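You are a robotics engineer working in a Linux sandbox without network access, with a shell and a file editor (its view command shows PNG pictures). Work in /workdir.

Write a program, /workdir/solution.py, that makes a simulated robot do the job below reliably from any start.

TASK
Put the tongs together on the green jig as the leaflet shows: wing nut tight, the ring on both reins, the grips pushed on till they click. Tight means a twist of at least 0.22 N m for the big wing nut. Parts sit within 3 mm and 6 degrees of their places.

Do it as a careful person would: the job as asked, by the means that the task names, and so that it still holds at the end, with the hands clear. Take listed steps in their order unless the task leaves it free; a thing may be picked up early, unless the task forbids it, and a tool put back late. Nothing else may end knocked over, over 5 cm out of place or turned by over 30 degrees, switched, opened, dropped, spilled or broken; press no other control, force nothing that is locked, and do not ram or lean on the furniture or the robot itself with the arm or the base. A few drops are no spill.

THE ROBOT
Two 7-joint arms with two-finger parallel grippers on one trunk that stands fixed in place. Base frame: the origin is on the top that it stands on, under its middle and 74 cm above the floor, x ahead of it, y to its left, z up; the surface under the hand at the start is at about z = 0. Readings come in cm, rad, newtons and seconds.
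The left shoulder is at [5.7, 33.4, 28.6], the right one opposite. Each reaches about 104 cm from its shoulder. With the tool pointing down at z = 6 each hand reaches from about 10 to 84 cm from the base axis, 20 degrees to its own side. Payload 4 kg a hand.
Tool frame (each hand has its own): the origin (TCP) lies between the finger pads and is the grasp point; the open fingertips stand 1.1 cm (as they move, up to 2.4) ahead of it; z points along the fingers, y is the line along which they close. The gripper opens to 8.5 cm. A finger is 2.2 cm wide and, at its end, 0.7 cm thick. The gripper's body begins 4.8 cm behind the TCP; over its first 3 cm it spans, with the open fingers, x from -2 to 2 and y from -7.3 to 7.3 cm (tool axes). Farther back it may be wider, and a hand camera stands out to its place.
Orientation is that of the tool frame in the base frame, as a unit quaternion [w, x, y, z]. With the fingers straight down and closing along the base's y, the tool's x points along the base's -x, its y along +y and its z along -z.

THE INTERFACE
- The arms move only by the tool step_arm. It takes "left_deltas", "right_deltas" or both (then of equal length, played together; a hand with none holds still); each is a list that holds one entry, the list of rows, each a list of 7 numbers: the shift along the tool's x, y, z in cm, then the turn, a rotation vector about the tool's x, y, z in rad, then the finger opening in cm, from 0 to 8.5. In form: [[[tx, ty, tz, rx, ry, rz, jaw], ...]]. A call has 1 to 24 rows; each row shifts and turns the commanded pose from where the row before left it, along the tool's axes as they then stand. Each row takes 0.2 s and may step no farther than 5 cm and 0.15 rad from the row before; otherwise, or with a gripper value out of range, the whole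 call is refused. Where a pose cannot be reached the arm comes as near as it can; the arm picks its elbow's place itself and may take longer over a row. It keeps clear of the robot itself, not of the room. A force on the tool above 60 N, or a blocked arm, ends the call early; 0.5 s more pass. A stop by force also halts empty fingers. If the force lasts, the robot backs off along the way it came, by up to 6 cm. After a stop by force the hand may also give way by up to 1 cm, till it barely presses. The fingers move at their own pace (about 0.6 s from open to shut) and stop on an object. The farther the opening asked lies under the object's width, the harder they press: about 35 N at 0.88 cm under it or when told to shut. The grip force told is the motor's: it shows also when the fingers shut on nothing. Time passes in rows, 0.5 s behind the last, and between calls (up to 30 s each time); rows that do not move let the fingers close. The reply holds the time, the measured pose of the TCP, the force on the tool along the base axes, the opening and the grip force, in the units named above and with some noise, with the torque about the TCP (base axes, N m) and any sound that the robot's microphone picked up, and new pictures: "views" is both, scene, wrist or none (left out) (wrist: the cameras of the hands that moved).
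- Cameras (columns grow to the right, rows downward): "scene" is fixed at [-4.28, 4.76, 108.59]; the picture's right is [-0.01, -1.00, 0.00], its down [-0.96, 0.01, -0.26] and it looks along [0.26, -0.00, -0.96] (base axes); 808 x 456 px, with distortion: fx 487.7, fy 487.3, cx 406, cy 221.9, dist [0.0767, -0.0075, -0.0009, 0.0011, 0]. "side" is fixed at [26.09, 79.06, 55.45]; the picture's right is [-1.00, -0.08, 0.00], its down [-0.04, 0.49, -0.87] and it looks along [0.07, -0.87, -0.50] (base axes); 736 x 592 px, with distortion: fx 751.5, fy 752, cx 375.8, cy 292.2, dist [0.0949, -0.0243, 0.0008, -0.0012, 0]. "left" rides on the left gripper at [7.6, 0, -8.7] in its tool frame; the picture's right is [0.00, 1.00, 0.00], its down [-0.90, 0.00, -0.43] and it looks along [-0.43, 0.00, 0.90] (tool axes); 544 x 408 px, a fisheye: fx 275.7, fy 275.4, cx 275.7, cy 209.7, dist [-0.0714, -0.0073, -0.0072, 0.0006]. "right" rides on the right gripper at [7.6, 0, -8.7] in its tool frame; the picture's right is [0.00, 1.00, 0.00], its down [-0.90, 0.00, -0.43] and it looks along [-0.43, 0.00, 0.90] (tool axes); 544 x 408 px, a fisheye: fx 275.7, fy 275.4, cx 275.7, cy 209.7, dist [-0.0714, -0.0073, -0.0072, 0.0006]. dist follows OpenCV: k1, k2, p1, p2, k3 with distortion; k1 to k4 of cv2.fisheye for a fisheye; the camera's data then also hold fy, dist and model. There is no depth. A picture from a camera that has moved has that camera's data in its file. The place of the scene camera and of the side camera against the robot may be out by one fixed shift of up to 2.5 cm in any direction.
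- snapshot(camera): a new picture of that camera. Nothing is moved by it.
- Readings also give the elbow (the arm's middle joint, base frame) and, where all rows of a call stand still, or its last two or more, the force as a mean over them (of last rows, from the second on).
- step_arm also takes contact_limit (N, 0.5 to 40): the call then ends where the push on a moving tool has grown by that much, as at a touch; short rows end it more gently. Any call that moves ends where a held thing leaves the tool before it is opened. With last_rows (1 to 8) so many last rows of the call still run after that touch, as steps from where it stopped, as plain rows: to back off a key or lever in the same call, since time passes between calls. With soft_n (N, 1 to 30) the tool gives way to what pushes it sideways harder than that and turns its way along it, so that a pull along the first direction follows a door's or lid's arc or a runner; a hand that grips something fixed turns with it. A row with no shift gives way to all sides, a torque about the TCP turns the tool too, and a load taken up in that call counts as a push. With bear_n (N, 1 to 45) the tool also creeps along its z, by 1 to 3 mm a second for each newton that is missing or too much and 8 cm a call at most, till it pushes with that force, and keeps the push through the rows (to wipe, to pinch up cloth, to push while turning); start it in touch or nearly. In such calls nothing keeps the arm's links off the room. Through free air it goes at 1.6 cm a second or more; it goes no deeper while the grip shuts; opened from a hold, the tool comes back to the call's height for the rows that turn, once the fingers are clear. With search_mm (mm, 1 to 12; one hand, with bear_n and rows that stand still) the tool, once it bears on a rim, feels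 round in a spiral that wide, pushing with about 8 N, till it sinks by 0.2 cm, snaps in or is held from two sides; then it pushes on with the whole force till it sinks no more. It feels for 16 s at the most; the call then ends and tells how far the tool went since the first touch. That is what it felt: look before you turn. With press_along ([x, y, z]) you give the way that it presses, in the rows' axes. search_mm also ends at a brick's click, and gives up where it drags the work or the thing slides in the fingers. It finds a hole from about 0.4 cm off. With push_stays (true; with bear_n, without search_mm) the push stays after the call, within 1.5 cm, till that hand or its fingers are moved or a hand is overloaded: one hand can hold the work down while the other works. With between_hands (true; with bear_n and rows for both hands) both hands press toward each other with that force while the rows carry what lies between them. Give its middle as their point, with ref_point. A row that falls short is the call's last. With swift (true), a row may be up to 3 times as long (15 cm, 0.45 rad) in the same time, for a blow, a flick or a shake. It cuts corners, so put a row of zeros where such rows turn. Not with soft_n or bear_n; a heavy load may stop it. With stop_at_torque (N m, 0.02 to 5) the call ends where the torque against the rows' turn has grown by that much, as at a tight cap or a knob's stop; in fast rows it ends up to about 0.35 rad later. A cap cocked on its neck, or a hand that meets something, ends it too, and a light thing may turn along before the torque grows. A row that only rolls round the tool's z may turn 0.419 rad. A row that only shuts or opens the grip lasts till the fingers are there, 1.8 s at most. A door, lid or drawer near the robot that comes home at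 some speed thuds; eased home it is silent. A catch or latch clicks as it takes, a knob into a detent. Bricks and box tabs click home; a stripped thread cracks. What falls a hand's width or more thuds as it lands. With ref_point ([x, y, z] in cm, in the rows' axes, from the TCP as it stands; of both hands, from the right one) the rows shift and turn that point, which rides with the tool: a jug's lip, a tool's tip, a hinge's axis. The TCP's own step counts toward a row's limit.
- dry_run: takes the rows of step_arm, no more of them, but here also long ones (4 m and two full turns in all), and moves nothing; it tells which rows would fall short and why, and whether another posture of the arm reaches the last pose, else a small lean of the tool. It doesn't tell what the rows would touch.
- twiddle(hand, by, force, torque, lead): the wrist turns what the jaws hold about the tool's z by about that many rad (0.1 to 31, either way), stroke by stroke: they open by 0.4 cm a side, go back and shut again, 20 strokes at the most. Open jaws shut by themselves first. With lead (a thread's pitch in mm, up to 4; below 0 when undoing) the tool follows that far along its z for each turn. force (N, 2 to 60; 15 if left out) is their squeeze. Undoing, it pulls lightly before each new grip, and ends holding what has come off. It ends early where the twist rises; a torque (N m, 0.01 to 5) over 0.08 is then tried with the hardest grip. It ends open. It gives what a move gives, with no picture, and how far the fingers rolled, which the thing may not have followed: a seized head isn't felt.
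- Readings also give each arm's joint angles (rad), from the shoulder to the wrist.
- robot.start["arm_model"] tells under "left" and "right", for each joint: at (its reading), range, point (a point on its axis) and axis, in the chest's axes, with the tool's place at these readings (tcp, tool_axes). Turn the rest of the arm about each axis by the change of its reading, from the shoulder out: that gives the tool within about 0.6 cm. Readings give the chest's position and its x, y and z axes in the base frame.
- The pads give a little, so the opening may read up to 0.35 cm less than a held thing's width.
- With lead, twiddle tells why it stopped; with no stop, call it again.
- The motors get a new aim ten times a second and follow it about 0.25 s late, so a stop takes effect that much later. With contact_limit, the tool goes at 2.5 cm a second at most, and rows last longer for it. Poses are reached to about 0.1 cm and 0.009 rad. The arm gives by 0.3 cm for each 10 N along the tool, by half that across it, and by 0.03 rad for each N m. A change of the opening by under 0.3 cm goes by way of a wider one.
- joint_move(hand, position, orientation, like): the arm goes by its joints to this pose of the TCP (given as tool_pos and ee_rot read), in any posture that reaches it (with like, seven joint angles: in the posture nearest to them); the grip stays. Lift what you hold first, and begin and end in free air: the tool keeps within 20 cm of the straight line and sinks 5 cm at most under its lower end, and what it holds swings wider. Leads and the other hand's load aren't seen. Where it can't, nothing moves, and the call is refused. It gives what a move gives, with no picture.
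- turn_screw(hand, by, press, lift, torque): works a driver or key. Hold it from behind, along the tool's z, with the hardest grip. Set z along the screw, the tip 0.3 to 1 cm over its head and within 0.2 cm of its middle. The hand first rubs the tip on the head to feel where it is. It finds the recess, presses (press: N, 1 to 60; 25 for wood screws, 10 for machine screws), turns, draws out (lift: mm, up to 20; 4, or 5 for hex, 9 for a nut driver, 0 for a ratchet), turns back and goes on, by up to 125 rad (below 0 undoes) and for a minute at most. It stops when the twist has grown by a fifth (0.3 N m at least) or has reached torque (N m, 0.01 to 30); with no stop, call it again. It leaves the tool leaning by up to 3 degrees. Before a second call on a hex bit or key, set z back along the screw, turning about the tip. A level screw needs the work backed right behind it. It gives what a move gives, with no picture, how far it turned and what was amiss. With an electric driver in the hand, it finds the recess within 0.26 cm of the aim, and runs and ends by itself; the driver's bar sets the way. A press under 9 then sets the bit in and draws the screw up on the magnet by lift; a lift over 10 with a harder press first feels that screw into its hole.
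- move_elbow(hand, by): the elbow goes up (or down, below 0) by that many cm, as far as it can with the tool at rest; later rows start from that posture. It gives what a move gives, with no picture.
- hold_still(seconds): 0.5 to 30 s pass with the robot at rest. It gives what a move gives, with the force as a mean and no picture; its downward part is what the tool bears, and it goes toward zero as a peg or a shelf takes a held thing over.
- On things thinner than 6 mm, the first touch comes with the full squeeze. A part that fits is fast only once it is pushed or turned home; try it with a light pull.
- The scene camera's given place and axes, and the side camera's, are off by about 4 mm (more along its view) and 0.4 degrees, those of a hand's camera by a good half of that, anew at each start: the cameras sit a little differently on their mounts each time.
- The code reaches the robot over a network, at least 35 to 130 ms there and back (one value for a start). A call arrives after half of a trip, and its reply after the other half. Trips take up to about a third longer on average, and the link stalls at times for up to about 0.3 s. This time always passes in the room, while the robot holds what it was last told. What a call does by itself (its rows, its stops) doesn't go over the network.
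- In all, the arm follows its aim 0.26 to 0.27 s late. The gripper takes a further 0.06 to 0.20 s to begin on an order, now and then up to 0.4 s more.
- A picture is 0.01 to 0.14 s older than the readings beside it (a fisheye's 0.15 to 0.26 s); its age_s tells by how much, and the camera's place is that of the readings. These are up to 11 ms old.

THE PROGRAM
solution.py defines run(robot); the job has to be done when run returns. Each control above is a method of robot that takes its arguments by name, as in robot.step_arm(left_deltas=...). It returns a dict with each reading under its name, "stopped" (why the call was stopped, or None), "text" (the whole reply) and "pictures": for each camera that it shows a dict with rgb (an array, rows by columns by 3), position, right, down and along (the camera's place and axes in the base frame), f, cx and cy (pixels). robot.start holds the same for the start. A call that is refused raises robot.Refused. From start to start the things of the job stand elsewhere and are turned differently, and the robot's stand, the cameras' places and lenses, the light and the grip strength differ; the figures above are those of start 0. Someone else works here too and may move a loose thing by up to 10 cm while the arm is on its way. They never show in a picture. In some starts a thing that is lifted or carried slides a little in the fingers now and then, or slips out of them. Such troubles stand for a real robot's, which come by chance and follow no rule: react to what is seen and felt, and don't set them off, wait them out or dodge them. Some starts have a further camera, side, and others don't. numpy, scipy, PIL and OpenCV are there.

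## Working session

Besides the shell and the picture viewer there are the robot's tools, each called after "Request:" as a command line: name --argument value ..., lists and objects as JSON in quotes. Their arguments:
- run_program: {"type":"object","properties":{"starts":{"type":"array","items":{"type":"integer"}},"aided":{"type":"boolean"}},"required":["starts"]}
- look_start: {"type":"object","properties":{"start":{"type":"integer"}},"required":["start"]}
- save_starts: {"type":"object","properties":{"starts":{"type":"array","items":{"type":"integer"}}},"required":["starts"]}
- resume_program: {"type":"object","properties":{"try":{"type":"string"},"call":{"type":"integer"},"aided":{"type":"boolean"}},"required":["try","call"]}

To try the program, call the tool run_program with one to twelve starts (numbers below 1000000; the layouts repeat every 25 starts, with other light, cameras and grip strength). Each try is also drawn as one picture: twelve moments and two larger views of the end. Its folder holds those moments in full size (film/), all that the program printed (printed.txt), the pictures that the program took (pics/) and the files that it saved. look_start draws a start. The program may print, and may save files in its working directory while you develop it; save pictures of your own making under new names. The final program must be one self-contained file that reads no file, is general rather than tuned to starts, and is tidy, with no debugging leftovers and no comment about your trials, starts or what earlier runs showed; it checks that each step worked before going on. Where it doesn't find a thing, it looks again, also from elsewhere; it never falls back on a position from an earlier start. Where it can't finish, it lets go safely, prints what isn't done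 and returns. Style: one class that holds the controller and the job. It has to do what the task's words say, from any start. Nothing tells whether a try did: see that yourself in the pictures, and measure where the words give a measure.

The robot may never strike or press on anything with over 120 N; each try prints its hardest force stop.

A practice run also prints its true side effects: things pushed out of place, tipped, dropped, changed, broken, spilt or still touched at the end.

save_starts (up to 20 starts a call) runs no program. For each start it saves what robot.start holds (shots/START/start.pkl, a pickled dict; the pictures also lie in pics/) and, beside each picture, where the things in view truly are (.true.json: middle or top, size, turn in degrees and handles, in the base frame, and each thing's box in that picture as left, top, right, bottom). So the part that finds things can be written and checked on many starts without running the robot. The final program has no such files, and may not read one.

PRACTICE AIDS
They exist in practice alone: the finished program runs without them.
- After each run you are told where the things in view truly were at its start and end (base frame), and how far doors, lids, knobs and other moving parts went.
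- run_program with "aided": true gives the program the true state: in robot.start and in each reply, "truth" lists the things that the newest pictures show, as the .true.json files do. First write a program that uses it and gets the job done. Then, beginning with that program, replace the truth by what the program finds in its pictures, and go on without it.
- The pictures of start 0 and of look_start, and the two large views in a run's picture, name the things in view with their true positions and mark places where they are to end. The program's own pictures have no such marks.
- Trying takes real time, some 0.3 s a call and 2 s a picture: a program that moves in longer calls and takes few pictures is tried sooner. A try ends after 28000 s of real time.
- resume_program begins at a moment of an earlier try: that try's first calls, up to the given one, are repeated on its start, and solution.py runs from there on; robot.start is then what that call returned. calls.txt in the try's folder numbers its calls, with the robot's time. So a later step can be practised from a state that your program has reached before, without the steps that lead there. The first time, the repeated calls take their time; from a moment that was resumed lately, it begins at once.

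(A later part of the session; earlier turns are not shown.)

```bash
cd /workdir; cat src/d_plan.py src/e_job.py
```

```text
    # ------------------------------------------------------------------------------------------ planning

    def seats(self, name):
        """The poses in which a part may be put on the jig."""
        part = PARTS[name]
        rolls = [0, PI] if name == "ring" else [0]
        return [self.places["jig"] @ level(part.seat, 2 * PI * count / part.yaws) @ pose(turn=(roll, 0, 0))
                for count, roll in product(range(part.yaws), rolls)]

    def entry(self, name, seat):
        return pose(self.places["jig"][:3, :3] @ PARTS[name].entry) @ seat

    def has_entered(self, name, frame):
        """Whether a part at this pose is on the way between its entry and its seat."""
        offset, way = (inv(self.places["jig"]) @ frame)[:3, 3] - PARTS[name].seat, PARTS[name].entry
        along = offset @ way / norm(way)
        return -2 < along < norm(way) - 1.2 and norm(offset - along * way / norm(way)) < 0.6

    @staticmethod
    def grasps(name, frame, ways, reaches):
        """Ways to take a part from where it lies, by these holds and sliding in sideways by these reaches.

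        Each has the tool's pose in the part's frame and the shift from there to where the hand comes down.
        """
        floor = max(lowest(SHAPES[name], frame), 0) + 0.1
        for hold, side, tilt, reach in product(ways, (1, -1), TILTS, reaches):
            point, across = moved(frame, hold.point), side * frame[:3, :3] @ hold.across
            if abs(across[2]) < 0.25 and reach * tilt >= 0:
                down = (across[2] * across - UP) / np.sqrt(1 - across[2] ** 2)
                tool = pose(point)
                tool[:3, :3] = np.c_[np.cross(across, down), across, down]
                room = point[2] - floor - abs(across[2]) * (hold.width / 2 + 0.7)
                aside = 0 if room - 1.1 * abs(np.sin(tilt)) > hold.depth * np.cos(tilt) else np.clip(tilt, -0.6, 0.6)
                depth = min(hold.depth, (room - (1.1 - abs(aside)) * abs(np.sin(tilt))) / np.cos(tilt))
                out = pose(-reach * tool[:3, 0])
                tool = tool @ pose(turn=(0, tilt, 0)) @ pose((aside, 0, depth - fingertip(hold.width)))
                unwatched = (inv(tool) @ frame)[0, 3] < -2.5
                if depth > -0.1:
                    yield Record(name=name, grasp=inv(frame) @ tool, out=out, width=hold.width, opening=hold.opening,
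                                 sink=hold.sink, rough=hold.rough,
                                 cost=hold.cost + 3 * abs(tilt) + hold.depth - depth + unwatched + abs(reach) / 3)

    def effort(self, arm, tools, openings, things, out=np.eye(4)):
        """How awkward it is to come down to these tool poses, and then slide in from `out`; maybe infinite."""
        if tools[0][2, 2] > -0.45 or min(lowest(hand_shape(opening), tools[0]) for opening in openings) < 0:
            return np.inf
        top, cost = self.overhead(out @ tools[0]), 0
        stations = [(opening, tool) for opening, tool in product(openings, tools)]
        stations += [(openings[0], step @ tool) for step, tool in product(way_up(out, 5, 2.5), tools)]
        stations.append((openings[0], top))
        for opening, tool in stations:
            gap = clearance(hand_shape(opening), tool, things)
            if gap < 0.08:
                return np.inf
            cost += 4 * max(0.4 - gap, 0)
        cost += overhang(top) + 0.2 * max(-arm.sign * top[1, 3] - 25, 0)
        for tool in (*tools, top):
            cost += self.posture(arm, tool).cost / (len(tools) + 1) if cost < np.inf else 0
        return cost

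    def plan(self, name, places, goals=None, cramped=False, enough=0.3, is_useful=lambda index: True):
        """The easiest way to bring a part to its seat, or else to a useful one of these goals; None if there is none.

        From a `cramped` place the part may be gripped anyhow and drawn out sideways.
        """
        thing, part, frame, mounting = SHAPES[name], PARTS[name], places[name], goals is None
        goals = self.seats(name) if mounting else goals
        carries = sorted((np.dot(apart(goal, frame), (0.02, 0.1)), index) for index, goal in enumerate(goals))
        others = {side: self.obstacles(places, (name,), arm) for side, arm in self.arms.items()}
        ways = [hold for hold in part.holds if hold.mounts or not mounting] + rough_holds(thing, frame) * cramped
        loads = self.grasps(name, frame, ways, (0, 5, -5, 9, -9) if cramped else (0,))
        near = [other for other in self.obstacles(places, (name,))
                if gap_between(thing, frame, *other[:2], 12) < 12 and not self.has_entered(name, frame)]
        best, efforts = Record(cost=np.inf), {}

        @lru_cache(None)
        def comes_free(shift):
            start = raised(frame, 0.25)
            return all(min(gap_between(thing, step @ start, other, place, 0) for step in way_up(pose(shift), 8, 0.5))
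                       > gap_between(thing, start, other, place, 0) - 0.08 for other, place, _ in near)

        def delivery(arm, load, goal):
            stops = [raised(goal, part.drop), self.entry(name, goal)] if mounting else [goal]
            tools = [stop @ load.grasp for stop in stops]
            openings = (round(load.width + 0.7, 1) if mounting else load.opening, load.width)
            key = (arm.side, openings, (tools[0].round(2) + 0.0).tobytes())
            if key not in efforts:
                efforts[key] = self.effort(arm, tools, openings, others[arm.side])
                efforts[key] += 3 * np.arccos(min(-tools[0][2, 2], 1))
                if mounting and name == "wing nut" and efforts[key] < np.inf and not self.can_wind(arm, tools[0]):
                    efforts[key] = np.inf
            return efforts[key]

        for load, arm in product(sorted(loads, key=lambda load: load.cost), self.arms.values()):
            tool = frame @ load.grasp
            cost = load.cost + 0.2 * apart(arm.aim, tool)[1] + 0.5 * (arm.aim is arm.parking)
            cost += 1.5 * sum(side == arm.side and norm(grasp - load.grasp) < 0.1 for side, grasp in self.tried)
            if (cost + enough < best.cost and comes_free(tuple(load.out[:3, 3].round(1)))
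                    and gap_between(hand_shape(load.opening), tool, thing, frame, 1) > 0.15):
                cost += self.effort(arm, [tool], (load.opening, load.width), others[arm.side], load.out)
                for carry, index in carries:
                    if cost + carry + enough < best.cost:
                        total = cost + carry + delivery(arm, load, goals[index])
                        if total < best.cost and is_useful(index):
                            best = Record(cost=total, arm=arm, load=load, goal=goals[index])
        return best if best.cost < np.inf else None

    def can_wind(self, arm, tool):
        """Whether the hand stands upright and has half a turn to go from this pose."""
        joints = self.posture(arm, tool).joints
        way = np.sign(self.linkage(arm, joints)[2][6] @ tool[:3, 2])
        return tool[2, 2] < -0.997 and arm.limits[6, 0] + 0.3 < joints[6] + way * PI < arm.limits[6, 1] - 0.3

    def foreseen(self, name):
        """The places of all things as they will be when it is this part's turn."""
        earlier = list(PARTS)[:list(PARTS).index(name)]
        return {**self.places, **{other: self.seats(other)[0] for other in earlier if other not in self.mounted}}

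    def plan_detour(self, name, places, last=False):
        """A way to set a part down where it is easier to take: upright, leaning so as to tip upright, or as it lies."""
        thing, frame, future = SHAPES[name], places[name], self.foreseen(name)
        things = self.obstacles(places, (name,)) + [(SHAPES[other], self.seats(other)[0], 0) for other in PARTS]
        spots = [spot for spot in product(range(22, 55, 6), range(-45, 46, 6))
                 if all(norm(spot - arm.shoulder[:2]) > 28 for arm in self.arms.values())]
        spots.sort(key=lambda spot: norm(spot - frame[:2, 3]) + norm(spot - places["jig"][:2, 3]))
        leaning = [pose(turn=(lean, 0, 0)) for lean in (0.5, -0.5) if name == "wing nut"]
        for attitudes, cramped in (([np.eye(4)], False), (leaning, False), ([pose(turn=turn_of(frame))] * (not last), True)):
            goals = (on_table(thing, level((*spot, 0), yaw) @ attitude)
                     for spot, yaw, attitude in product(spots, np.arange(8) * PI / 4, attitudes))
            goals = list(islice((goal for goal in goals if clearance(thing, goal, things) > 2.9), 160))

            @lru_cache(None)
            def is_useful(index):
                there = laid_down(thing, goals[index], PARTS[name].topples)
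                return (self.plan(name, {**future, name: there}, enough=20)
                        or (cramped and there[2, 2] < 0.9 and self.plan_detour(name, {**places, name: there}, last=True)))

            if goals and (plan := self.plan(name, places, goals, cramped, 20 if last else 1.0, is_useful)):
                return plan
        return None
    # ------------------------------------------------------------------------------------------ handling

    def approach(self, arm, frame):
        if self.move(arm, frame, pace=0.5, contact_limit=6):
            raise RuntimeError(f"something is in the way of the {arm.side} hand")

    def reach_for(self, arm, load):
        """Bring the open fingers round a part, after a last look at it."""
        name, tool = load.name, load.out @ self.places[load.name] @ load.grasp
        self.travel(arm, self.overhead(tool))
        arm.jaw = load.opening
        top = -lowest(SHAPES[name], FLIP @ self.places[name])
        hover = max(top + 1.2 - lowest(hand_shape(load.opening), tool), 2)
        self.approach(arm, raised(tool, hover))
        view, sight = self.look(arm), tool[:3, 0] * (1, 1, 0)
        found = max((self.fit([view], name, pose(shift * sight) @ self.places[name]) for shift in (0, -0.2, 0.2)),
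                    key=quality)
        if found.seen > 0.25 and not self.has_entered(name, self.places[name]):
            if found.quality < PLAUSIBLE - 0.04 or apart(found.pose, self.places[name])[0] > 0.7:
                raise RuntimeError(f"the {name} is no longer where it was")
            self.places[name] = found.pose
        tool = self.places[name] @ load.grasp
        self.move(arm, raised(load.out @ tool, hover))
        if load.out[:3, 3].any():
            self.approach(arm, load.out @ tool)
            arm.way_out = arm.aim
        if self.move(arm, tool, pace=0.35, contact_limit=5):
            if apart(arm.aim, tool)[0] > 0.3:
                raise RuntimeError(f"the fingers meet something beside the {name}")
        elif load.sink:
            self.move(arm, tool @ pose(load.sink * UP), pace=0.08, contact_limit=2.5)

    def pick(self, plan):
        """Grip a part as planned, and lift it unless it is already on the way into its seat."""
        arm, load, name = plan.arm, plan.load, plan.load.name
        self.tried.append((arm.side, load.grasp))
        self.reach_for(arm, load)
        self.set_jaw(arm, max(load.width - 1.2, 0))
        self.strayed.add(name)
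        width = float(self.sense(arm, "gripper_width"))
        if width < 0.15 if load.rough else abs(width - load.width) > 0.3:
            self.set_jaw(arm, load.opening)
            raise RuntimeError(f"the fingers do not hold the {name} as planned")
        frame = self.places.pop(name)
        load.grasp = load.grasp @ pose((inv(frame @ load.grasp) @ self.tool(arm))[:3, 3] * (1, 0, 1))
        load.source, arm.load = load.out @ frame, load
        if not self.has_entered(name, frame):
            if arm.way_out is None:
                self.move(arm, raised(arm.aim, 1.5), pace=0.5)
            self.rise(arm)
            self.check_hold(arm)

    def check_hold(self, arm):
        """Look how the load sits between the fingers, where it may have slid down or, less likely, turned."""
        view, name = self.look(arm), arm.load.name
        tool, frame = self.tool(arm), self.held(arm)
        pads = level(moved(tool, 1.7 * UP), np.arctan2(-tool[0, 1], tool[1, 1]))
        best = self.fit([view], name, frame, FIXED)
        for turn, slide in product((None, 0, -0.15, 0.15), (0, 0.4, 0.8, 1.2, 1.6)):
            start = pads @ pose(turn=(0, turn or 0, 0)) @ pose(-slide * UP) @ inv(pads) @ frame
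            if (best.quality < CERTAIN and not arm.load.rough
                    and gap_between(self.hand(arm), tool, SHAPES[name], start, 1) < 0.12):
                found = self.fit([view], name, start, SLID if turn is None else SWUNG, pads, slack=0.3)
                distance, angle = apart(pads, found.pose @ inv(frame) @ pads)
                found.quality -= 0.05 + 0.06 * distance + 0.7 * angle
                best = max(best, found, key=quality)
        arm.load.grasp = inv(best.pose) @ tool

    def present(self, arm, frame):
        """Carry the load to a pose, and correct for how it sits in the hand by then."""
        if apart(self.held(arm), frame)[0] > 1.5:
            self.travel(arm, self.overhead(frame @ arm.load.grasp, arm.load))
            self.approach(arm, frame @ arm.load.grasp)
        self.check_hold(arm)

    def let_go(self, arm, opening=None):
        load, self.places[arm.load.name], arm.load = arm.load, self.held(arm), None
        self.set_jaw(arm, opening or round(load.width + 0.7, 1))

    def set_down(self, arm, frame):
        self.present(arm, raised(frame, 1.5))
        self.move(arm, raised(frame, 1.5) @ arm.load.grasp)
        self.move(arm, raised(frame, -0.5) @ arm.load.grasp, pace=0.2, contact_limit=3)
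        self.let_go(arm, arm.load.opening)
        self.rise(arm)

    def insert(self, arm, seat):
        """Bring the load from its entry into its seat, trying round about where it meets an edge."""
        name, part = arm.load.name, PARTS[arm.load.name]
        entry, sideways = self.entry(name, seat), self.places["jig"][:3, 1]
        back = (entry - seat)[:3, 3] / norm(part.entry)

        def is_in():
            fingers = lowest(SHAPES[name], self.held(arm)) - lowest(self.hand(arm), self.tool(arm))
            return (self.held(arm) - seat)[:3, 3] @ back - np.clip(fingers, 0, part.drop) < part.short

        for across, up in NUDGES:
            nudge = across * sideways + up * np.cross(back, sideways)
            if not self.has_entered(name, self.held(arm)):
                self.present(arm, entry)
                if name == "wing nut" and (seat @ arm.load.grasp)[2, 2] > -np.cos(4 * DEGREE):
                    raise RuntimeError("the wing nut sits askew in the fingers")
                self.move(arm, pose(nudge) @ entry @ arm.load.grasp)
            goal = pose(nudge - (name != "ring") * part.short * back) @ seat @ arm.load.grasp
            self.move(arm, goal, pace=0.2, contact_limit=part.force)
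            for _ in range(2):
                if part.feel and not is_in():
                    self.step(arm, np.zeros((2, 6)), bear_n=part.force + 1, search_mm=4,
                              press_along=(-back @ arm.aim[:3, :3]).tolist())
            if is_in() and ("grip" not in name or self.has_clicked(arm, back)):
                return
            if self.move(arm, pose(back * ((entry - self.held(arm))[:3, 3] @ back)) @ arm.aim, pace=0.3,
                         contact_limit=2 * part.force):
                break
        raise RuntimeError(f"the {name} does not go into its place")

    def has_clicked(self, arm, back):
        """Whether the held grip was heard to click, or else withstands a light pull."""
        if self.reading.get("heard"):
            return True
        start, push = arm.aim, max(self.sense(arm, "force") @ back, 0)
        fast = self.move(arm, pose(0.8 * back) @ start, pace=0.1, contact_limit=push + 4)
        return fast and apart(arm.aim, start)[0] < 0.5

    def settle(self, arm, seat):
        """Bring the load exactly to its seat, where nothing stops it."""
        for _ in range(5):
            if norm((self.held(arm) - seat)[:2, 3]) > 0.07:
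                self.move(arm, pose((seat - self.held(arm))[:3, 3] / 2) @ seat @ arm.load.grasp, contact_limit=8)

    def wind(self, arm):
        """Run the held nut down the bolt by half turns, till it takes the wanted torque."""
        load = arm.load
        start = level(moved(self.places["jig"], (NUT_DOWN + 0.4 + fingertip(load.width)) * UP),
                      np.arctan2(-arm.aim[0, 1], arm.aim[1, 1])) @ FLIP
        self.roll(arm, PI, bear_n=3, stop_at_torque=0.3)
        for _ in range(2 * NUT_STROKES):
            self.let_go(arm, 6.0)
            self.roll(arm, -self.turned(arm, start))
            self.move(arm, start)
            arm.load = load
            self.set_jaw(arm, 0.0)
            self.strokes += 1
            if self.roll(arm, PI, stop_at_torque=0.2):
                for angle in [*np.arange(self.turned(arm, start) + 0.1, PI, 0.1), PI]:
                    self.move(arm, start @ pose(turn=angle * UP))
                    if self.sense(arm, "ft_torque")[2] > NUT_TORQUE:
                        if self.strokes < NUT_STROKES:
                            raise RuntimeError("the wing nut jams before it is down")
                        return
        raise RuntimeError("the wing nut does not get tight")

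    @staticmethod
    def turned(arm, start):
        return (turn_of(inv(start) @ arm.aim)[2] + 1) % (2 * PI) - 1

    # ------------------------------------------------------------------------------------------ the steps

    def survey(self):
        """Find the jig, set all cameras true on it, and find everything else."""
        scene = self.overview()
        for name in ("leaflet", "jig"):
            self.find(name, [scene])
        rough = self.places["jig"]
        for arm in self.arms.values():
            self.calibrate(arm)
        self.mountings["scene"] = inv(scene.given) @ pose((self.places["jig"] - rough)[:3, 3]) @ scene.given
        views = [self.overview(), *map(self.look, self.arms.values())]
        self.fit(views[:1], "jig", self.places["jig"], FIXED, mounting=SCENE_MOUNT)
        for name in ("leaflet", "lower half", "upper half", "first grip", "second grip", "brass washer",
                     "steel washer", "ring", "bolt", "wing nut"):
            self.find(name, views)

    def set_aside(self, name):
        plan = self.plan_detour(name, self.places)
        if plan is None:
            raise RuntimeError(f"there is no way to take the {name}")
        self.pick(plan)
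        self.set_down(plan.arm, plan.goal)

    def keep_at_hand(self, name):
        """Move a part away early if the tongs are going to cover it."""
        if name in self.strayed or self.plan(name, self.foreseen(name), enough=20) is None:
            self.inspect(name)
            if self.plan(name, self.foreseen(name), enough=20) is None:
                self.set_aside(name)

    def mount(self, name):
        """Put a part in its place on the jig and see that it sits there."""
        needs_force = name == "wing nut" or "grip" in name
        near = apart(self.places[name], self.seats(name)[0])[0] < 7
        if not (name in self.strayed and near and not needs_force and self.is_seated(name, [])):
            for _ in range(3):
                self.inspect(name)
                if plan := self.plan(name, self.places):
                    break
                self.set_aside(name)
            else:
                raise RuntimeError(f"there is no way to bring the {name} to its place")
            self.pick(plan)
            self.insert(plan.arm, plan.goal)
            if name == "wing nut":
                self.wind(plan.arm)
            elif name == "ring":
                self.settle(plan.arm, plan.goal)
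            self.let_go(plan.arm, 3.0 if name == "wing nut" else None)
            self.rise(plan.arm)
            plan.arm.jaw = 8.5
            if name != "wing nut" and not self.is_seated(name, [self.look(plan.arm)]):
                raise RuntimeError(f"the {name} does not sit in its place")
        if name == "ring":
            self.adjust_ring()
        self.mounted.add(name)
        self.tried = []

    def adjust_ring(self):
        """Nothing stops the ring on the reins: measure from two sides where it hangs, and shift it to its place."""
        seat, limit = self.places["ring"], 0.17 if "first grip" in self.mounted else 0.11
        for _ in range(4):
            view = self.look_at("ring", [])
            found = self.fit([view, self.look_at("ring", [view])], "ring", seat, IN_SEAT)
            offset = (inv(seat) @ found.pose)[:3, 3]
            self.places["ring"] = seat @ pose(offset)
            if found.quality > PLAUSIBLE and abs(offset[0]) < limit:
                return
            if found.quality <= PLAUSIBLE or not (plan := self.plan("ring", self.places, [seat])):
                break
            self.pick(plan)
            self.settle(plan.arm, plan.goal)
            self.let_go(plan.arm)
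        raise RuntimeError("the ring does not get to its place")

    def recover(self):
        """Put back what a hand still holds, and get both hands clear of the work."""
        for arm in self.arms.values():
            if arm.load and self.has_entered(arm.load.name, self.held(arm)):
                self.let_go(arm)
            elif arm.load:
                self.set_down(arm, arm.load.source)
            self.rise(arm)

    def attempt(self, step, *arguments, tries=10):
        for remaining in reversed(range(tries)):
            try:
                self.recover()
                return step(*arguments)
            except (RuntimeError, self.robot.Refused) as setback:
                if not remaining:
                    raise
                print(f"Trying again: {setback}.")

    def withdraw(self, arm):
        """Put down whatever the hand may still hold, right where it is, and take the hand away."""
        try:
            if arm.load:
                drop = lowest(SHAPES[arm.load.name], self.held(arm))
                self.move(arm, raised(arm.aim, -drop), pace=0.3, contact_limit=3)
                self.let_go(arm)
            self.park(arm)
        except (RuntimeError, self.robot.Refused) as setback:
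            print(f"The {arm.side} hand stays where it is: {setback}.")

    def run(self):
        try:
            self.attempt(self.survey, tries=3)
            for name in ("wing nut", "ring", "first grip", "second grip"):
                self.attempt(self.keep_at_hand, name)
            for name in (*PARTS, "ring"):
                self.mounted.discard(name)
                self.attempt(self.mount, name)
            print("The tongs are put together.")
        except (RuntimeError, self.robot.Refused) as setback:
            missing = ", ".join(name for name in PARTS if name not in self.mounted)
            print(f"Giving up: {setback}. Not in place: {missing}.")
        for arm in sorted(self.arms.values(), key=lambda arm: arm.load is None):
            self.withdraw(arm)


def run(robot):
    TongsJob(robot).run()
```

```bash
cd /workdir; cat dev/debug.py; cat dev/mislay.py; cat dev/off.py | head -80
```

```text
# ---- development add-on
import warnings as _w; _w.simplefilter("ignore")
import pickle as _pk, time as _tm, traceback as _tb, copy as _cp, shutil as _sh
np.set_printoptions(precision=2, suppress=True, linewidth=200)
_LOG = open("log.txt", "w", buffering=1); _T0 = _tm.time(); _C0 = _tm.process_time()
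def _log(*a): print(*a, file=_LOG)
def _show(T): return "[%.2f %.2f %.2f|%.1f %.1f %.1f]" % (*T[:3, 3], *Rotation.from_matrix(T[:3, :3]).as_euler("xyz", degrees=True))
_Base = TongsJob
_SKIP = ("robot", "reading", "arms", "depth", "surveyed", "fits", "skip")
class TongsJob(_Base):
    skip = set(); fits = []; n = 0; calls = 0; depth = 0; surveyed = False
    def rel(self, T): return _show(inv(self.places["jig"]) @ T) if "jig" in self.places else _show(T)
    def truths(self, name):
        key = name.split()[-1] if "washer" not in name else name
        return [t for t in self.reading.get("truth", []) if key in t["name"]]
    def truth(self, name):
        J = self.places.get("jig", np.eye(4))
        return " ".join("T%s y%.0f t%.0f" % (moved(inv(J), np.array(t["centre"], float)), t["yaw"] - np.degrees(np.arctan2(J[1, 0], J[0, 0])), t["tilt"]) for t in self.truths(name))
    def state(self):
        state = {k: v for k, v in vars(self).items() if k not in _SKIP}
        state["arms"] = {s: {k: (vars(v) if k == "load" and v else v) for k, v in vars(a).items() if k in ("aim", "jaw", "load", "way_out")} for s, a in self.arms.items()}
        return state
    def order(self, arm, control, yielding=False, **a):
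        want = arm.aim; self.calls += 1
        try: return super().order(arm, control, yielding, **a)
        finally:
            r = self.reading; t = self.tool(arm); rows = a.get(arm.side + "_deltas", [[]])[0]
            _log("   #%d %s %s%s" % (self.calls, arm.side[0], control[:4], len(rows) or ""), " ".join("%s=%.2g" % (k[:4], v) for k, v in a.items() if k in ("bear_n", "search_mm", "contact_limit", "stop_at_torque")),
                 self.rel(t @ FLIP), "e", (t - want)[:3, 3], "F", np.array(r[arm.side + "_force"]), "Tz", r[arm.side + "_ft_torque"][2], "w", r[arm.side + "_gripper_width"], "g%.0f" % r[arm.side + "_grip_force"],
                 ("held " + self.rel(self.held(arm))) if arm.load else "", (r["stopped"] or "").split("hand): ")[-1][:70], *["%s=%s" % (k, v) for k, v in r.items() if not k.startswith(("left", "right", "chest", "stopped")) and k not in ("text", "time", "pictures", "truth", "arm_model")])
    def develop(self, camera, picture):
        self.n += 1; self.calls += camera == "scene"
        _pk.dump(dict(cam=camera, pic={**picture, "rgb": cv2.imencode(".png", picture["rgb"])[1]}, reading={k: v for k, v in self.reading.items() if k != "pictures"}, state=self.state()), open("v%03d.pkl" % self.n, "wb"))
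        v = super().develop(camera, picture); v.n = self.n
        return v
    def fit(self, views, name, frame, *a, **k):
        f = super().fit(views, name, frame, *a, **k)
        self.fits.append(f)
        if not self.depth: _log("  fit v%d" % views[0].n, name, self.rel(f.pose), "d", _show(inv(frame) @ f.pose), "q%.2f s%.2f c%.2f seen%.2f" % (f.quality, f.support, f.contrast, f.seen), self.truth(name))
        return f
    def spot(self, view, name, *a):
        self.depth += 1
        try: f = super().spot(view, name, *a)
        finally: self.depth -= 1
        _log("  spot v%d" % view.n, name, "r%.0f" % a[1] if a[1:] else "", self.rel(f.pose), "q%.2f seen%.2f" % (f.quality, f.seen), self.truth(name))
        return f
    def check_hold(self, arm):
        g = arm.load.grasp; self.depth += 1; self.fits = []
        try: super().check_hold(arm)
        finally: self.depth -= 1
        t = self.tool(arm); T = [moved(inv(t), np.array(q["centre"], float)) for q in self.truths(arm.load.name)]; T = [(c, q["tilt"]) for c, q in zip(T, self.truths(arm.load.name)) if norm(c) < 9]
        _log("  HOLD v%d" % self.n, arm.load.name, _show(inv(arm.load.grasp) @ np.eye(4)), "SAME" if apart(g, arm.load.grasp)[0] < 1e-3 else "CHANGED " + _show(g @ inv(arm.load.grasp)), "q", np.array([f.quality for f in self.fits]), "T", *T[:1])
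    def calibrate(self, arm):
        super().calibrate(arm); _log(" CAL", arm.side, "jig", _show(self.places["jig"]), "mount", _show(self.mountings[arm.side]))
    def pick(self, plan):
        _log(" PICK", plan.load.name, plan.arm.side, "cost %.1f" % plan.cost, "open", plan.load.opening, "out", plan.load.out[:2, 3], "rough" * plan.load.rough, "grasp", _show(plan.load.grasp @ FLIP), "goal", self.rel(plan.goal)); super().pick(plan)
    def survey(self):
        if not self.surveyed: super().survey()
    def mount(self, name):
        if name in self.skip: self.skip = self.skip - {name}; self.mounted.add(name)
        else: super().mount(name)
    def keep_at_hand(self, name):
        if not self.mounted: super().keep_at_hand(name)
    def attempt(self, step, *a, **k):
        def logged(*a):
            _log("STEP", step.__name__, *a, "call", self.calls, "t %.0f real %.0f cpu %.0f" % (self.reading["time"], _tm.time() - _T0, _tm.process_time() - _C0))
            _pk.dump(self.state(), open("s%d.pkl" % self.calls, "wb"))
            try: return step(*a)
            except Exception as e:
                _log("SETBACK", repr(e)[:300]); raise
        return super().attempt(logged, *a, **k)
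    def recover(self):
        if _BUDGET[0] < 0: raise _Abort()
        try: super().recover()
        except Exception as e:
            _log("SETBACK in recover", repr(e)[:300]); raise
class _Abort(BaseException): pass
_BUDGET = [4]
_print = print
def print(*a, **k):
    _print(*a, **k)
    if not k and str(a[0]).startswith("Trying again") : _BUDGET[0] -= 0.4 if "no longer" in a[0] else 0 if "left the" in a[0] else 1
def _job(robot):
    import glob, os
    if robot.start["time"] > 0.5:
        d = "/workdir/runs/" + _RESUME[0]; now = robot.start; _sh.copy(d + "/start.pkl", "start.pkl")
        job = TongsJob(Record(start=_pk.load(open(d + "/start.pkl", "rb")))); job.robot, job.reading, job.surveyed = robot, now, True
        f = d + "/s%s.pkl" % _RESUME[1]
        state = _pk.load(open(f, "rb")) if os.path.exists(f) else _pk.load(open(d + "/v015.pkl", "rb"))["state"]
        for k, v in state.items():
            if k != "arms": setattr(job, k, v)
        for s, a in job.arms.items():
            for k, v in state["arms"][s].items(): setattr(a, k, Record(**v) if isinstance(v, dict) else v)
            if apart(a.aim, job.tool(a))[0] > 0.5: a.aim = job.tool(a)
        job.calls = int(_RESUME[1]); job.skip = set(job.mounted); job.mounted = set(job.mounted); job.strayed |= job.mounted | getattr(job, "fallen", set())
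        return job
    _pk.dump({k: v for k, v in robot.start.items() if k != "pictures"}, open("start.pkl", "wb"))
    return TongsJob(robot)
def run(robot):
    job = _job(robot)
    try: job.run()
    except _Abort: print("ABORTED")
    except Exception: _log(_tb.format_exc()); raise
    finally:
        _log("END t %.0f real %.0f cpu %.0f" % (job.reading["time"], _tm.time() - _T0, _tm.process_time() - _C0))
        if "jig" in job.places: _log("JIG", _show(job.places["jig"]))
# practice only: lay a part down gently somewhere along its way, forget where, and let the recovery find it
_B2=TongsJob
_NAMES=["lower half","brass washer","upper half","steel washer"]; _LAST="steel washer"
class TongsJob(_B2):
    laid=frozenset()
    def keep_at_hand(self,name):
        if name in _NAMES: super().keep_at_hand(name)
    def mount(self,name):
        super().mount(name)
        if name==_LAST: _log("DONE"); raise _Abort()
    def insert(self,arm,seat):
        name=arm.load.name
        if name not in _NAMES or name in self.laid: return super().insert(arm,seat)
        self.laid=self.laid|{name}
        rng=np.random.default_rng(int(abs(self.places["jig"][0,3]*1e5))+len(self.laid)); here=self.held(arm); thing=SHAPES[name]
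        things=self.obstacles(self.places,arm=arm)
        for _ in range(400):
            t=rng.uniform(0.1,1.0); xy=here[:2,3]*(1-t)+seat[:2,3]*t+rng.normal(0,3,2)
            T=level((*xy,0),rng.normal(0,0.3))@pose((0,0,here[2,3]),turn_of(here))
            while lowest(thing,T)>0.05 and clearance(thing,T,things)>0.05: T=raised(T,-0.1)
            tool=T@arm.load.grasp
            if self.posture(arm,tool).cost<np.inf and self.posture(arm,self.overhead(tool,arm.load)).cost<np.inf and min(clearance(hand_shape(round(arm.load.width+0.7,1)),raised(tool,h),things) for h in (0,2,4,6))>0.2 and norm((T-seat)[:2,3])>3 and gap_between(thing,T,SHAPES["bolt"],self.places["bolt"],2)>0.7: break
        self.travel(arm,self.overhead(tool,arm.load))
        self.move(arm,raised(tool,-0.3),pace=0.3,contact_limit=2)
        self.let_go(arm); self.rise(arm)
        _log("LAID",name,self.rel(self.places[name]))
        self.places[name]=on_table(thing,pose((*rng.normal(0,2.5,2),0))@self.places[name]); self.places[name]=raised(self.places[name],4.5)
        raise RuntimeError(f"the {name} has left the fingers (laid down)")
_BUDGET=[3.5]
import sys,pickle,json,time,types,importlib.util,numpy as np,cv2,os
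sys.path.insert(0,'/workdir/dev'); from mont import mont
np.set_printoptions(precision=2,suppress=True,linewidth=170)
def load():
    src=''.join(open('/workdir/src/'+f).read() for f in open('/workdir/src/order').read().split())
    fn='/tmp/sol_%d.py'%os.getpid(); open(fn,'w').write(src); sp=importlib.util.spec_from_file_location('sol',fn); m=importlib.util.module_from_spec(sp); sys.modules['sol']=m; sp.loader.exec_module(m); return m
S=load()
def job(start): return S.TongsJob(types.SimpleNamespace(start=start))
def shot(n): return pickle.load(open(f'/workdir/shots/{n}/start.pkl','rb'))
def truth(things):
    o={}; D=np.pi/180; halves=[]; grips=[]
    for t in things:
        c=np.array(t['centre'],float); y=t['yaw']*D; n=t['name']
        if 'bolt' in n: o['bolt']=S.level(c-[0,0,2.15],y)
        elif 'washer' in n: o[n]=S.level(c-[0,0,.11],0)
        elif 'nut' in n: o['wing nut']=S.level(c-[0,0,1.1],y)
        elif 'ring' in n: o['ring']=S.level(c,y)
        elif 'grip' in n: grips.append(S.level(c,y))
        elif 'rest' in n: o['rest']=S.level(c*[1,1,0],y)
        elif 'peg' in n or 'leaf' in n: o[n]=S.level(c*[1,1,0],y)
    for k,g in zip(('first grip','second grip'),grips): o[k]=g
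    if 'rest' in o:
        o['lower half']=o['rest']@S.pose((-6.4,-2.2,2.58)); o['upper half']=o['rest']@S.pose((-6.4,2.2,2.58))
    return o
def shot_truth(n):
    th={}
    for c in ('scene','side','left','right'):
        for t in json.load(open(f'/workdir/shots/{n}/pics/000_{c}.true.json'))['things']: th[t['name'],tuple(t['centre'])]=t
    return truth(th.values())
def draw(view,items,zoom=None,size=(480,360),cover=()):
    im=view.rgb[:,:,::-1].astype(np.uint8).copy(); P=[]
    for th,T in items:
        th=S.SHAPES[th] if isinstance(th,str) else th
        eye=view.camera[:3,3]; f=np.einsum("ijk,ik->ij",th.normals,S.moved(np.linalg.inv(T),eye)-th.points)>0; sh=(th.normals[:,0]*th.normals[:,1]).sum(1)<.5
        k=((f[:,0]!=f[:,1])|(f.all(1)&sh))
        if (th.colours!='').any(): k&=th.colours!=''
        p=S.moved(T,th.points[k]); p=p[~S.hidden(p,eye,[(th,T,-.04),*cover])]; uv=S.project(view,p); P.append(uv[S.in_picture(view,uv)])
    uv=np.vstack(P) if P else np.zeros((0,2))
    if zoom and len(uv):
        lo=uv.min(0)-zoom;hi=uv.max(0)+zoom;c=(lo+hi)/2;k=min(size[0]/(hi-lo)[0],size[1]/(hi-lo)[1],7)
        M=np.array([[k,0,size[0]/2-k*c[0]],[0,k,size[1]/2-k*c[1]]]); im=cv2.warpAffine(im,M,size,flags=cv2.INTER_CUBIC); uv=uv@M[:,:2].T+M[:,2]
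    for p in uv: cv2.circle(im,tuple(np.round(p*8).astype(int).tolist()),8 if zoom else 3,(255,0,255),-1,cv2.LINE_AA,3)
    return im
PAL=dict(table=(90,140,170),green=(0,200,0),brown=(0,40,110),orange=(0,110,255),brass=(0,255,255),steel=(255,130,60),black=(0,0,0),paper=(255,255,255))
def classes(view):
    return np.clip(sum(view.shares[c][...,None]*np.array(v) for c,v in PAL.items())/sum(view.shares.values())[...,None],0,255).astype(np.uint8)
def label(im,t): cv2.putText(im,t,(3,14),0,.45,(255,255,0),1); return im
def oldview(j,path,cam=None):
    d=pickle.load(open(path,'rb')); p=d['pic']; r=dict(d.get('last') or d['r']); j.reading=r
    if cam is None: cam=min(j.arms,key=lambda s:np.linalg.norm(np.array(r[s+'_tool_pos'])-p['position']))
    arm=j.arms[cam]; p={**p,'position':S.moved(j.tool(arm),S.CAMERA_PLACE)}
    return j.develop(cam,p)
def show(T): return np.r_[T[:3,3],S.turn_of(T)/S.DEGREE]
def start1():
    j=job(shot(1)); j.places=shot_truth(1); j.places['jig']=S.level((39.2,-1.2,0),-1.56); j.mountings=pickle.load(open('/tmp/m1.pkl','rb')) if os.path.exists('/tmp/m1.pkl') else {}
    if j.mountings: j.places['jig']=j.mountings.pop('jig')
    return j

def runview(run,n):
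    """job + view n of a run folder"""
    import glob
    d=glob.glob(f'/workdir/runs/{run}*')[0]; j=job(pickle.load(open(d+'/start.pkl','rb'))); v=pickle.load(open(d+f'/v{n:03d}.pkl','rb'))
    j.reading=v['reading']; st=v['state']
    for k in st:
        if k!='arms': setattr(j,k,st[k])
    for s,a in st['arms'].items():
        for k,x in a.items(): setattr(j.arms[s],k,types.SimpleNamespace(**x) if isinstance(x,dict) else x)
    for a in j.arms.values():
        if a.load and not hasattr(a.load,'rough'): a.load.rough=False
    p=dict(v['pic']); p['rgb']=cv2.imdecode(p['rgb'],1); j.mounted=set(j.mounted); j.strayed|=j.mounted
    w=j.develop(v['cam'],p); w.n=n
    if v['cam'] in j.arms: w.tool=j.tool(j.arms[v['cam']])
    return j,w
```

```bash
cd /workdir; grep -n "LAID\|SETBACK\|PICK\|STEP\|HOLD" runs/045_start52/log.txt | cut -c1-260 | head -70
```

```text
1:STEP survey call 0 t 0 real 0 cpu 0
49:STEP keep_at_hand wing nut call 28 t 114 real 193 cpu 33
50:STEP keep_at_hand ring call 28 t 114 real 193 cpu 33
51:STEP keep_at_hand first grip call 28 t 114 real 193 cpu 33
52:STEP keep_at_hand second grip call 28 t 114 real 193 cpu 33
53:STEP mount bolt call 28 t 114 real 193 cpu 33
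65: PICK bolt left cost 0.6 open 2.5 out [-0.  0.]  grasp [0.00 0.00 3.80|0.0 0.0 -30.0] goal [0.00 0.00 3.38|0.0 0.0 90.0]
78:  HOLD v17 bolt [-0.11 -0.00 3.79|179.0 1.7 150.0] CHANGED [0.06 -0.04 0.02|-1.0 -1.7 0.0] q [ 0.51  0.48  0.47  0.12  0.05 -0.04  0.54  0.54  0.31  0.06 -0.02  0.55  0.39  0.33  0.33  0.04  0.54  0.18 -0.05 -0.1  -0.08] T (array([-0.09,  0.  ,  1.63]), 0)
82:  HOLD v18 bolt [-0.11 -0.00 3.79|179.0 1.7 150.0] SAME q [0.74] T (array([-0.05, -0.05,  1.67]), 2)
89:STEP mount lower half call 47 t 185 real 277 cpu 44
100: PICK lower half right cost 1.1 open 2.7 out [0. 0.]  grasp [4.30 -1.56 1.50|0.0 0.0 -16.0] goal [0.00 0.00 5.08|0.0 0.0 -0.0]
114:  HOLD v22 lower half [4.58 0.34 1.57|-179.9 -0.3 164.3] CHANGED [0.01 0.03 -0.11|0.1 0.3 -0.3] q [0.58 0.58 0.58 0.58 0.35 0.6  0.6  0.6  0.41 0.59 0.6  0.58 0.46 0.6  0.6  0.6  0.6 ] T (array([-3.35,  1.93,  1.48]), 90)
120:LAID lower half [-8.65 -15.38 2.49|-0.2 0.2 -4.6]
121:SETBACK RuntimeError('the lower half has left the fingers (laid down)')
122:STEP mount lower half call 64 t 244 real 341 cpu 58
146: PICK lower half left cost 1.5 open 2.7 out [0. 0.]  grasp [4.31 -1.56 1.50|0.0 0.2 -16.0] goal [0.00 0.00 5.08|0.0 0.0 -0.0]
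159:  HOLD v26 lower half [4.55 0.35 1.45|-179.9 -1.0 164.4] CHANGED [0.00 0.04 0.04|0.2 1.2 -0.4] q [0.49 0.49 0.5  0.49 0.48 0.52 0.52 0.52 0.52 0.52 0.52 0.53 0.52 0.52 0.52 0.52 0.48] T (array([-3.43,  1.99,  1.35]), 90)
163:  HOLD v27 lower half [4.55 0.35 1.45|-179.9 -1.0 164.4] SAME q [0.58 0.54 0.53 0.54 0.36 0.53 0.53 0.53 0.37 0.51 0.53 0.35 0.27 0.53 0.53 0.51] T (array([-3.45,  1.92,  1.32]), 89)
171:STEP mount brass washer call 87 t 340 real 513 cpu 97
181: PICK brass washer left cost 0.8 open 4.1 out [-0. -0.]  grasp [0.00 0.00 2.45|0.0 0.0 90.0] goal [0.00 0.00 4.95|0.0 0.0 90.0]
195:  HOLD v31 brass washer [0.02 -0.00 2.11|-180.0 0.0 -90.0] SAME q [0.69 0.66 0.65 0.64 0.62 0.59 0.55 0.64 0.63] T (array([-0.14,  0.02,  1.99]), 1)
201:LAID brass washer [-19.30 4.58 0.25|0.0 0.3 67.7]
202:SETBACK RuntimeError('the brass washer has left the fingers (laid down)')
203:STEP mount brass washer call 104 t 392 real 580 cpu 104
227: PICK brass washer left cost 0.6 open 4.1 out [ 0. -0.]  grasp [0.00 -0.00 2.45|-0.0 -0.0 150.0] goal [0.00 0.00 4.95|0.0 0.0 30.0]
239:SETBACK RuntimeError('the fingers do not hold the brass washer as planned')
241:STEP mount brass washer call 117 t 429 real 641 cpu 115
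265: PICK brass washer left cost 0.6 open 4.1 out [ 0. -0.]  grasp [-0.00 0.00 2.45|0.0 0.0 120.0] goal [0.00 0.00 4.95|0.0 0.0 60.0]
277:SETBACK RuntimeError('the fingers do not hold the brass washer as planned')
279:STEP mount brass washer call 130 t 472 real 698 cpu 126
303: PICK brass washer left cost 0.5 open 4.1 out [-0. -0.]  grasp [0.00 0.00 2.45|0.0 0.0 60.0] goal [0.00 0.00 4.95|0.0 0.0 90.0]
315:SETBACK RuntimeError('the fingers do not hold the brass washer as planned')
317:STEP mount brass washer call 143 t 515 real 754 cpu 137
341: PICK brass washer left cost 0.9 open 4.1 out [-0.  0.]  grasp [-0.00 0.00 2.45|0.0 -0.0 -0.0] goal [0.00 0.00 4.95|0.0 0.0 150.0]
353:SETBACK RuntimeError('the fingers do not hold the brass washer as planned')
```

```bash
cd /workdir; sed -n 181,242p runs/045_start52/log.txt | cut -c1-250
```

```text
 PICK brass washer left cost 0.8 open 4.1 out [-0. -0.]  grasp [0.00 0.00 2.45|0.0 0.0 90.0] goal [0.00 0.00 4.95|0.0 0.0 90.0]
   #90 l join  [-29.13 0.62 12.37|0.2 0.0 179.9] e [ 0.03 -0.04 -0.01] F [-0.2  0.3  0. ] Tz 0.01 w 8.48 g0  
   #91 l step12 cont=6 [-29.18 0.62 6.60|0.2 0.0 179.9] e [ 0.03  0.01 -0.05] F [ 0.9 -0.6  0.2] Tz 0.01 w 4.12 g0  
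   #92 l step2  [-29.19 0.62 6.63|0.2 0.0 179.9] e [ 0.03  0.02 -0.02] F [-0.3 -0.3  1. ] Tz -0.04 w 4.12 g0  
  fit v30 brass washer [-29.11 0.62 2.20|0.0 0.0 90.2] d [0.03 -0.06 0.00|0.0 0.0 0.3] q0.69 s0.66 c0.74 seen0.88 T[-29.22   0.58   2.3 ] y-26 t0
  fit v30 brass washer [-29.11 0.62 2.20|0.0 0.0 90.0] d [0.03 -0.26 0.00|0.0 0.0 0.2] q0.69 s0.66 c0.74 seen0.88 T[-29.22   0.58   2.3 ] y-26 t0
  fit v30 brass washer [-29.11 0.62 2.20|0.0 0.0 90.1] d [0.03 0.14 0.00|0.0 0.0 0.2] q0.69 s0.66 c0.74 seen0.88 T[-29.22   0.58   2.3 ] y-26 t0
   #93 l step1  [-29.09 0.60 6.63|0.2 0.0 179.9] e [-0.02 -0.03 -0.02] F [-0.1  0.2 -0.2] Tz -0.02 w 4.12 g0  
   #94 l step6 cont=5 [-29.10 0.67 4.62|0.2 0.0 179.9] e [ 0.05 -0.02 -0.03] F [-0.5 -0.3  0.2] Tz 0.03 w 4.12 g0  
   #95 l step6 cont=2.5 [-29.13 0.66 4.31|0.2 0.0 179.9] e [0.04 0.01 0.06] F [0.4 0.6 0.7] Tz -0.01 w 4.12 g0  
   #96 l step2  [-29.14 0.67 4.31|0.2 -0.0 -179.8] e [0.05 0.02 0.06] F [ 0.3 -0.2 -0.4] Tz 0.01 w 2.8 g35  
   #97 l step4  [-29.11 0.63 5.79|0.2 -0.0 -179.8] e [ 0.01 -0.01  0.04] F [-0.3  0.8 -1.9] Tz 0.06 w 2.8 g36 held [-29.08 0.63 3.68|0.0 0.2 90.2] 
   #98 l step5  [-29.09 0.63 12.44|0.2 -0.0 -179.8] e [ 0.01 -0.03  0.06] F [-0.3  0.2  0. ] Tz -0.01 w 2.8 g36 held [-29.06 0.63 10.33|0.0 0.2 90.2] 
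   #99 l step2  [-29.08 0.61 12.39|0.2 -0.0 -179.8] e [-0.01 -0.04  0.01] F [ 0.5 -0.1 -0.4] Tz -0.01 w 2.8 g36 held [-29.05 0.61 10.28|0.0 0.2 90.2] 
  HOLD v31 brass washer [0.02 -0.00 2.11|-180.0 0.0 -90.0] SAME q [0.69 0.66 0.65 0.64 0.62 0.59 0.55 0.64 0.63] T (array([-0.14,  0.02,  1.99]), 1)
   #100 l join  [-19.31 4.67 12.43|0.3 0.1 157.7] e [ 0.04 -0.06  0.05] F [ 0.6  0.  -0.1] Tz 0.01 w 2.8 g36 held [-19.29 4.65 10.32|-0.1 0.3 67.7] 
   #101 l step18 cont=2 [-19.35 4.58 7.10|0.4 -0.0 157.7] e [-0.05 -0.02  0.01] F [ 0.5 -0.2 -0.4] Tz 0.0 w 2.8 g36 held [-19.33 4.55 4.99|0.0 0.4 67.7] 
   #102 l step18 cont=2 [-19.32 4.60 2.36|0.3 -0.0 157.7] e [-0.03 -0.05  0.57] F [-0.3 -0.3  1.1] Tz -0.01 w 2.8 g35 held [-19.30 4.58 0.25|0.0 0.3 67.7] the force on the tool changed by as much as was asked; the commanded p
   #103 l step2  [-19.32 4.61 2.36|0.3 -0.0 157.7] e [0.01 0.   0.  ] F [ 0.1 -0.2  1.1] Tz -0.01 w 3.37 g0  
   #104 l step7  [-19.39 4.59 12.47|0.3 -0.0 157.7] e [-0.01  0.07  0.08] F [ 0.6 -0.2 -0.6] Tz 0.01 w 3.37 g0  
LAID brass washer [-19.30 4.58 0.25|0.0 0.3 67.7]
SETBACK RuntimeError('the brass washer has left the fingers (laid down)')
STEP mount brass washer call 104 t 392 real 580 cpu 104
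   #105 l join  [-21.64 5.12 14.63|0.1 -0.0 135.2] e [-0.04  0.04  0.  ] F [-1.3  0.5  0.1] Tz -0.02 w 3.37 g0  
   #106 l step2  [-21.64 5.12 14.63|0.1 -0.0 135.2] e [-0.04  0.04  0.  ] F [1.1 0.7 0.5] Tz 0.0 w 8.46 g0  
  fit v32 brass washer [-21.61 4.95 4.50|0.1 0.4 68.1] d [-0.20 -0.07 -0.01|0.1 0.2 0.4] q0.04 s0.06 c0.00 seen0.87 T[-19.52   4.49   0.1 ] y-49 t0
  fit v32 brass washer [-20.81 4.89 4.47|0.2 0.9 67.4] d [0.05 -0.84 -0.04|0.2 0.6 -0.3] q0.07 s0.16 c-0.12 seen0.87 T[-19.52   4.49   0.1 ] y-49 t0
  spot v32 brass washer r2 [-19.41 4.39 0.35|2.3 -3.5 88.3] q0.97 seen0.87 T[-19.52   4.49   0.1 ] y-49 t0
   #107 l join  [-19.44 4.36 12.41|0.0 0.0 -135.1] e [-0.02  0.04  0.03] F [-0.4  0.3 -0.2] Tz 0.0 w 8.46 g0  
   #108 l step2  [-19.43 4.36 12.40|0.0 0.0 -135.1] e [-0.02  0.03  0.02] F [-0.1 -0.5 -0.2] Tz 0.0 w 8.46 g0  
  fit v33 brass washer [-19.31 4.66 0.50|1.9 1.2 87.4] d [0.29 -0.08 0.14|-0.5 4.6 -1.0] q0.93 s0.96 c0.87 seen0.87 T[-19.52   4.49   0.1 ] y-49 t0
  fit v33 brass washer [-19.31 4.67 0.51|2.0 0.8 87.1] d [0.29 -0.08 0.15|-0.4 4.2 -1.4] q0.93 s0.96 c0.87 seen0.88 T[-19.52   4.49   0.1 ] y-49 t0
  spot v33 brass washer r2 [-19.33 4.64 0.41|1.7 2.8 89.1] q0.93 seen0.87 T[-19.52   4.49   0.1 ] y-49 t0
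  fit v32 brass washer [-21.61 4.95 4.50|0.1 0.4 68.1] d [-0.20 -0.07 -0.01|0.1 0.2 0.4] q0.02 s0.03 c0.00 seen0.87 T[-19.52   4.49   0.1 ] y-49 t0
  fit v32 brass washer [-21.24 3.68 4.82|2.9 2.9 65.9] d [-1.23 -0.90 0.31|2.8 2.6 -1.8] q0.04 s0.08 c-0.03 seen0.87 T[-19.52   4.49   0.1 ] y-49 t0
  fit v32 brass washer [-19.49 4.49 -0.16|7.1 1.2 88.5] d [0.07 0.07 -0.51|4.8 4.6 -0.0] q0.88 s0.86 c0.92 seen0.87 T[-19.52   4.49   0.1 ] y-49 t0
  fit v32 brass washer [-19.49 4.49 -0.16|7.2 1.2 88.2] d [0.07 0.07 -0.51|4.8 4.6 -0.3] q0.88 s0.86 c0.92 seen0.87 T[-19.52   4.49   0.1 ] y-49 t0
  fit v32 brass washer [-19.49 4.49 -0.16|7.1 1.2 88.5] d [0.07 0.07 -0.51|4.8 4.6 -0.0] q0.88 s0.86 c0.92 seen0.87 T[-19.52   4.49   0.1 ] y-49 t0
  fit v32 brass washer [-19.49 4.49 -0.16|7.2 1.2 88.2] d [0.07 0.07 -0.51|4.8 4.6 -0.3] q0.88 s0.86 c0.92 seen0.87 T[-19.52   4.49   0.1 ] y-49 t0
  fit v32 brass washer [-19.43 4.51 0.00|0.0 -0.0 88.5] d [0.01 -0.05 -0.00|0.0 0.0 0.1] q0.84 s0.82 c0.90 seen0.87 T[-19.52   4.49   0.1 ] y-49 t0
  fit v33 peg board [-26.55 -0.77 0.00|0.0 0.0 154.2] d [-0.10 0.08 0.00|0.0 0.0 0.5] q0.58 s0.63 c0.47 seen0.99 T[-26.52  -0.72   1.4 ] y-26 t0
  fit v33 peg board [-26.55 -0.78 0.00|0.0 0.0 154.3] d [-0.10 0.09 0.00|0.0 0.0 0.5] q0.58 s0.63 c0.47 seen0.99 T[-26.52  -0.72   1.4 ] y-26 t0
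  fit v33 steel washer [-23.80 -1.99 2.20|0.0 0.0 89.8] d [0.11 -0.06 0.00|0.0 0.0 0.0] q0.84 s0.79 c0.95 seen0.87 T[-23.82  -2.02   2.3 ] y-26 t0
  fit v33 steel washer [-23.81 -1.99 2.20|0.0 0.0 89.8] d [0.11 -0.06 0.00|0.0 0.0 0.0] q0.84 s0.79 c0.95 seen0.87 T[-23.82  -2.02   2.3 ] y-26 t0
  fit v33 ring [-9.59 3.21 0.97|0.0 0.0 100.1] d [0.04 -0.02 0.00|0.0 0.0 -0.2] q0.61 s0.75 c0.29 seen0.79 T[-9.62  3.19  1.  ] y-80 t0
  fit v33 ring [-9.59 3.21 0.97|0.0 0.0 100.1] d [0.04 -0.02 0.00|0.0 0.0 -0.1] q0.61 s0.75 c0.29 seen0.79 T[-9.62  3.19  1.  ] y-80 t0
 PICK brass washer left cost 0.6 open 4.1 out [ 0. -0.]  grasp [0.00 -0.00 2.45|-0.0 -0.0 150.0] goal [0.00 0.00 4.95|0.0 0.0 30.0]
   #109 l join  [-19.37 4.50 12.43|0.0 0.0 -121.5] e [-0.01 -0.06  0.05] F [-0.6  0.6  0. ] Tz 0.01 w 8.46 g0  
   #110 l step16 cont=6 [-19.42 4.48 4.46|0.0 0.0 -121.5] e [-0.03 -0.01  0.01] F [0.3 0.1 0. ] Tz 0.0 w 4.13 g0  
   #111 l step2  [-19.43 4.47 4.44|0.0 0.0 -121.5] e [-0.04  0.   -0.01] F [ 1.  -0.4 -0.6] Tz 0.02 w 4.13 g0  
  fit v34 brass washer [-19.42 4.57 0.00|0.0 -0.0 89.0] d [0.06 -0.01 -0.00|0.0 0.0 0.5] q0.77 s0.73 c0.87 seen0.87 T[-19.52   4.49   0.1 ] y-49 t0
  fit v34 brass washer [-19.42 4.57 0.00|0.0 -0.0 88.5] d [0.24 -0.11 -0.00|0.0 0.0 0.0] q0.77 s0.73 c0.87 seen0.87 T[-19.52   4.49   0.1 ] y-49 t0
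  fit v34 brass washer [-19.42 4.57 0.00|0.0 -0.0 89.1] d [-0.11 0.09 0.00|0.0 0.0 0.7] q0.77 s0.73 c0.87 seen0.87 T[-19.52   4.49   0.1 ] y-49 t0
   #112 l step1  [-19.44 4.58 4.43|0.0 0.0 -121.5] e [ 0.    0.02 -0.02] F [0.5 1.1 0.5] Tz 0.01 w 4.13 g0  
   #113 l step6 cont=5 [-19.41 4.52 2.42|0.0 0.0 -121.5] e [-0.06 -0.01 -0.03] F [ 0.1 -0.5 -0.1] Tz 0.03 w 4.13 g0  
   #114 l step5 cont=2.5 [-19.41 4.57 2.24|0.0 0.0 -121.5] e [-0.01 -0.01  0.19] F [-0.2  1.   0.3] Tz -0.04 w 4.13 g0  the force on the tool changed by as much as was asked; the commanded p
   #115 l step2  [-19.35 4.65 2.60|0.0 0.3 -121.5] e [ 0.08 -0.06  0.36] F [-0.2  0.2  9.3] Tz 0.02 w 1.4 g0  
   #116 l step2  [-19.35 4.63 2.61|0.0 0.0 -121.5] e [ 0.06 -0.06  0.37] F [-0.3  0.2 -1. ] Tz 0.0 w 4.12 g0  
SETBACK RuntimeError('the fingers do not hold the brass washer as planned')
   #117 l step7  [-19.51 4.53 12.39|0.0 0.0 -121.5] e [-0.04  0.1   0.01] F [ 0.2 -0.9 -0.2] Tz -0.02 w 4.12 g0  
STEP mount brass washer call 117 t 429 real 641 cpu 115
   #118 l join  [-19.41 4.56 12.40|-0.2 0.1 90.1] e [-0.02 -0.01  0.02] F [ 0.6 -0.3 -0.7] Tz -0.01 w 4.12 g0  
```

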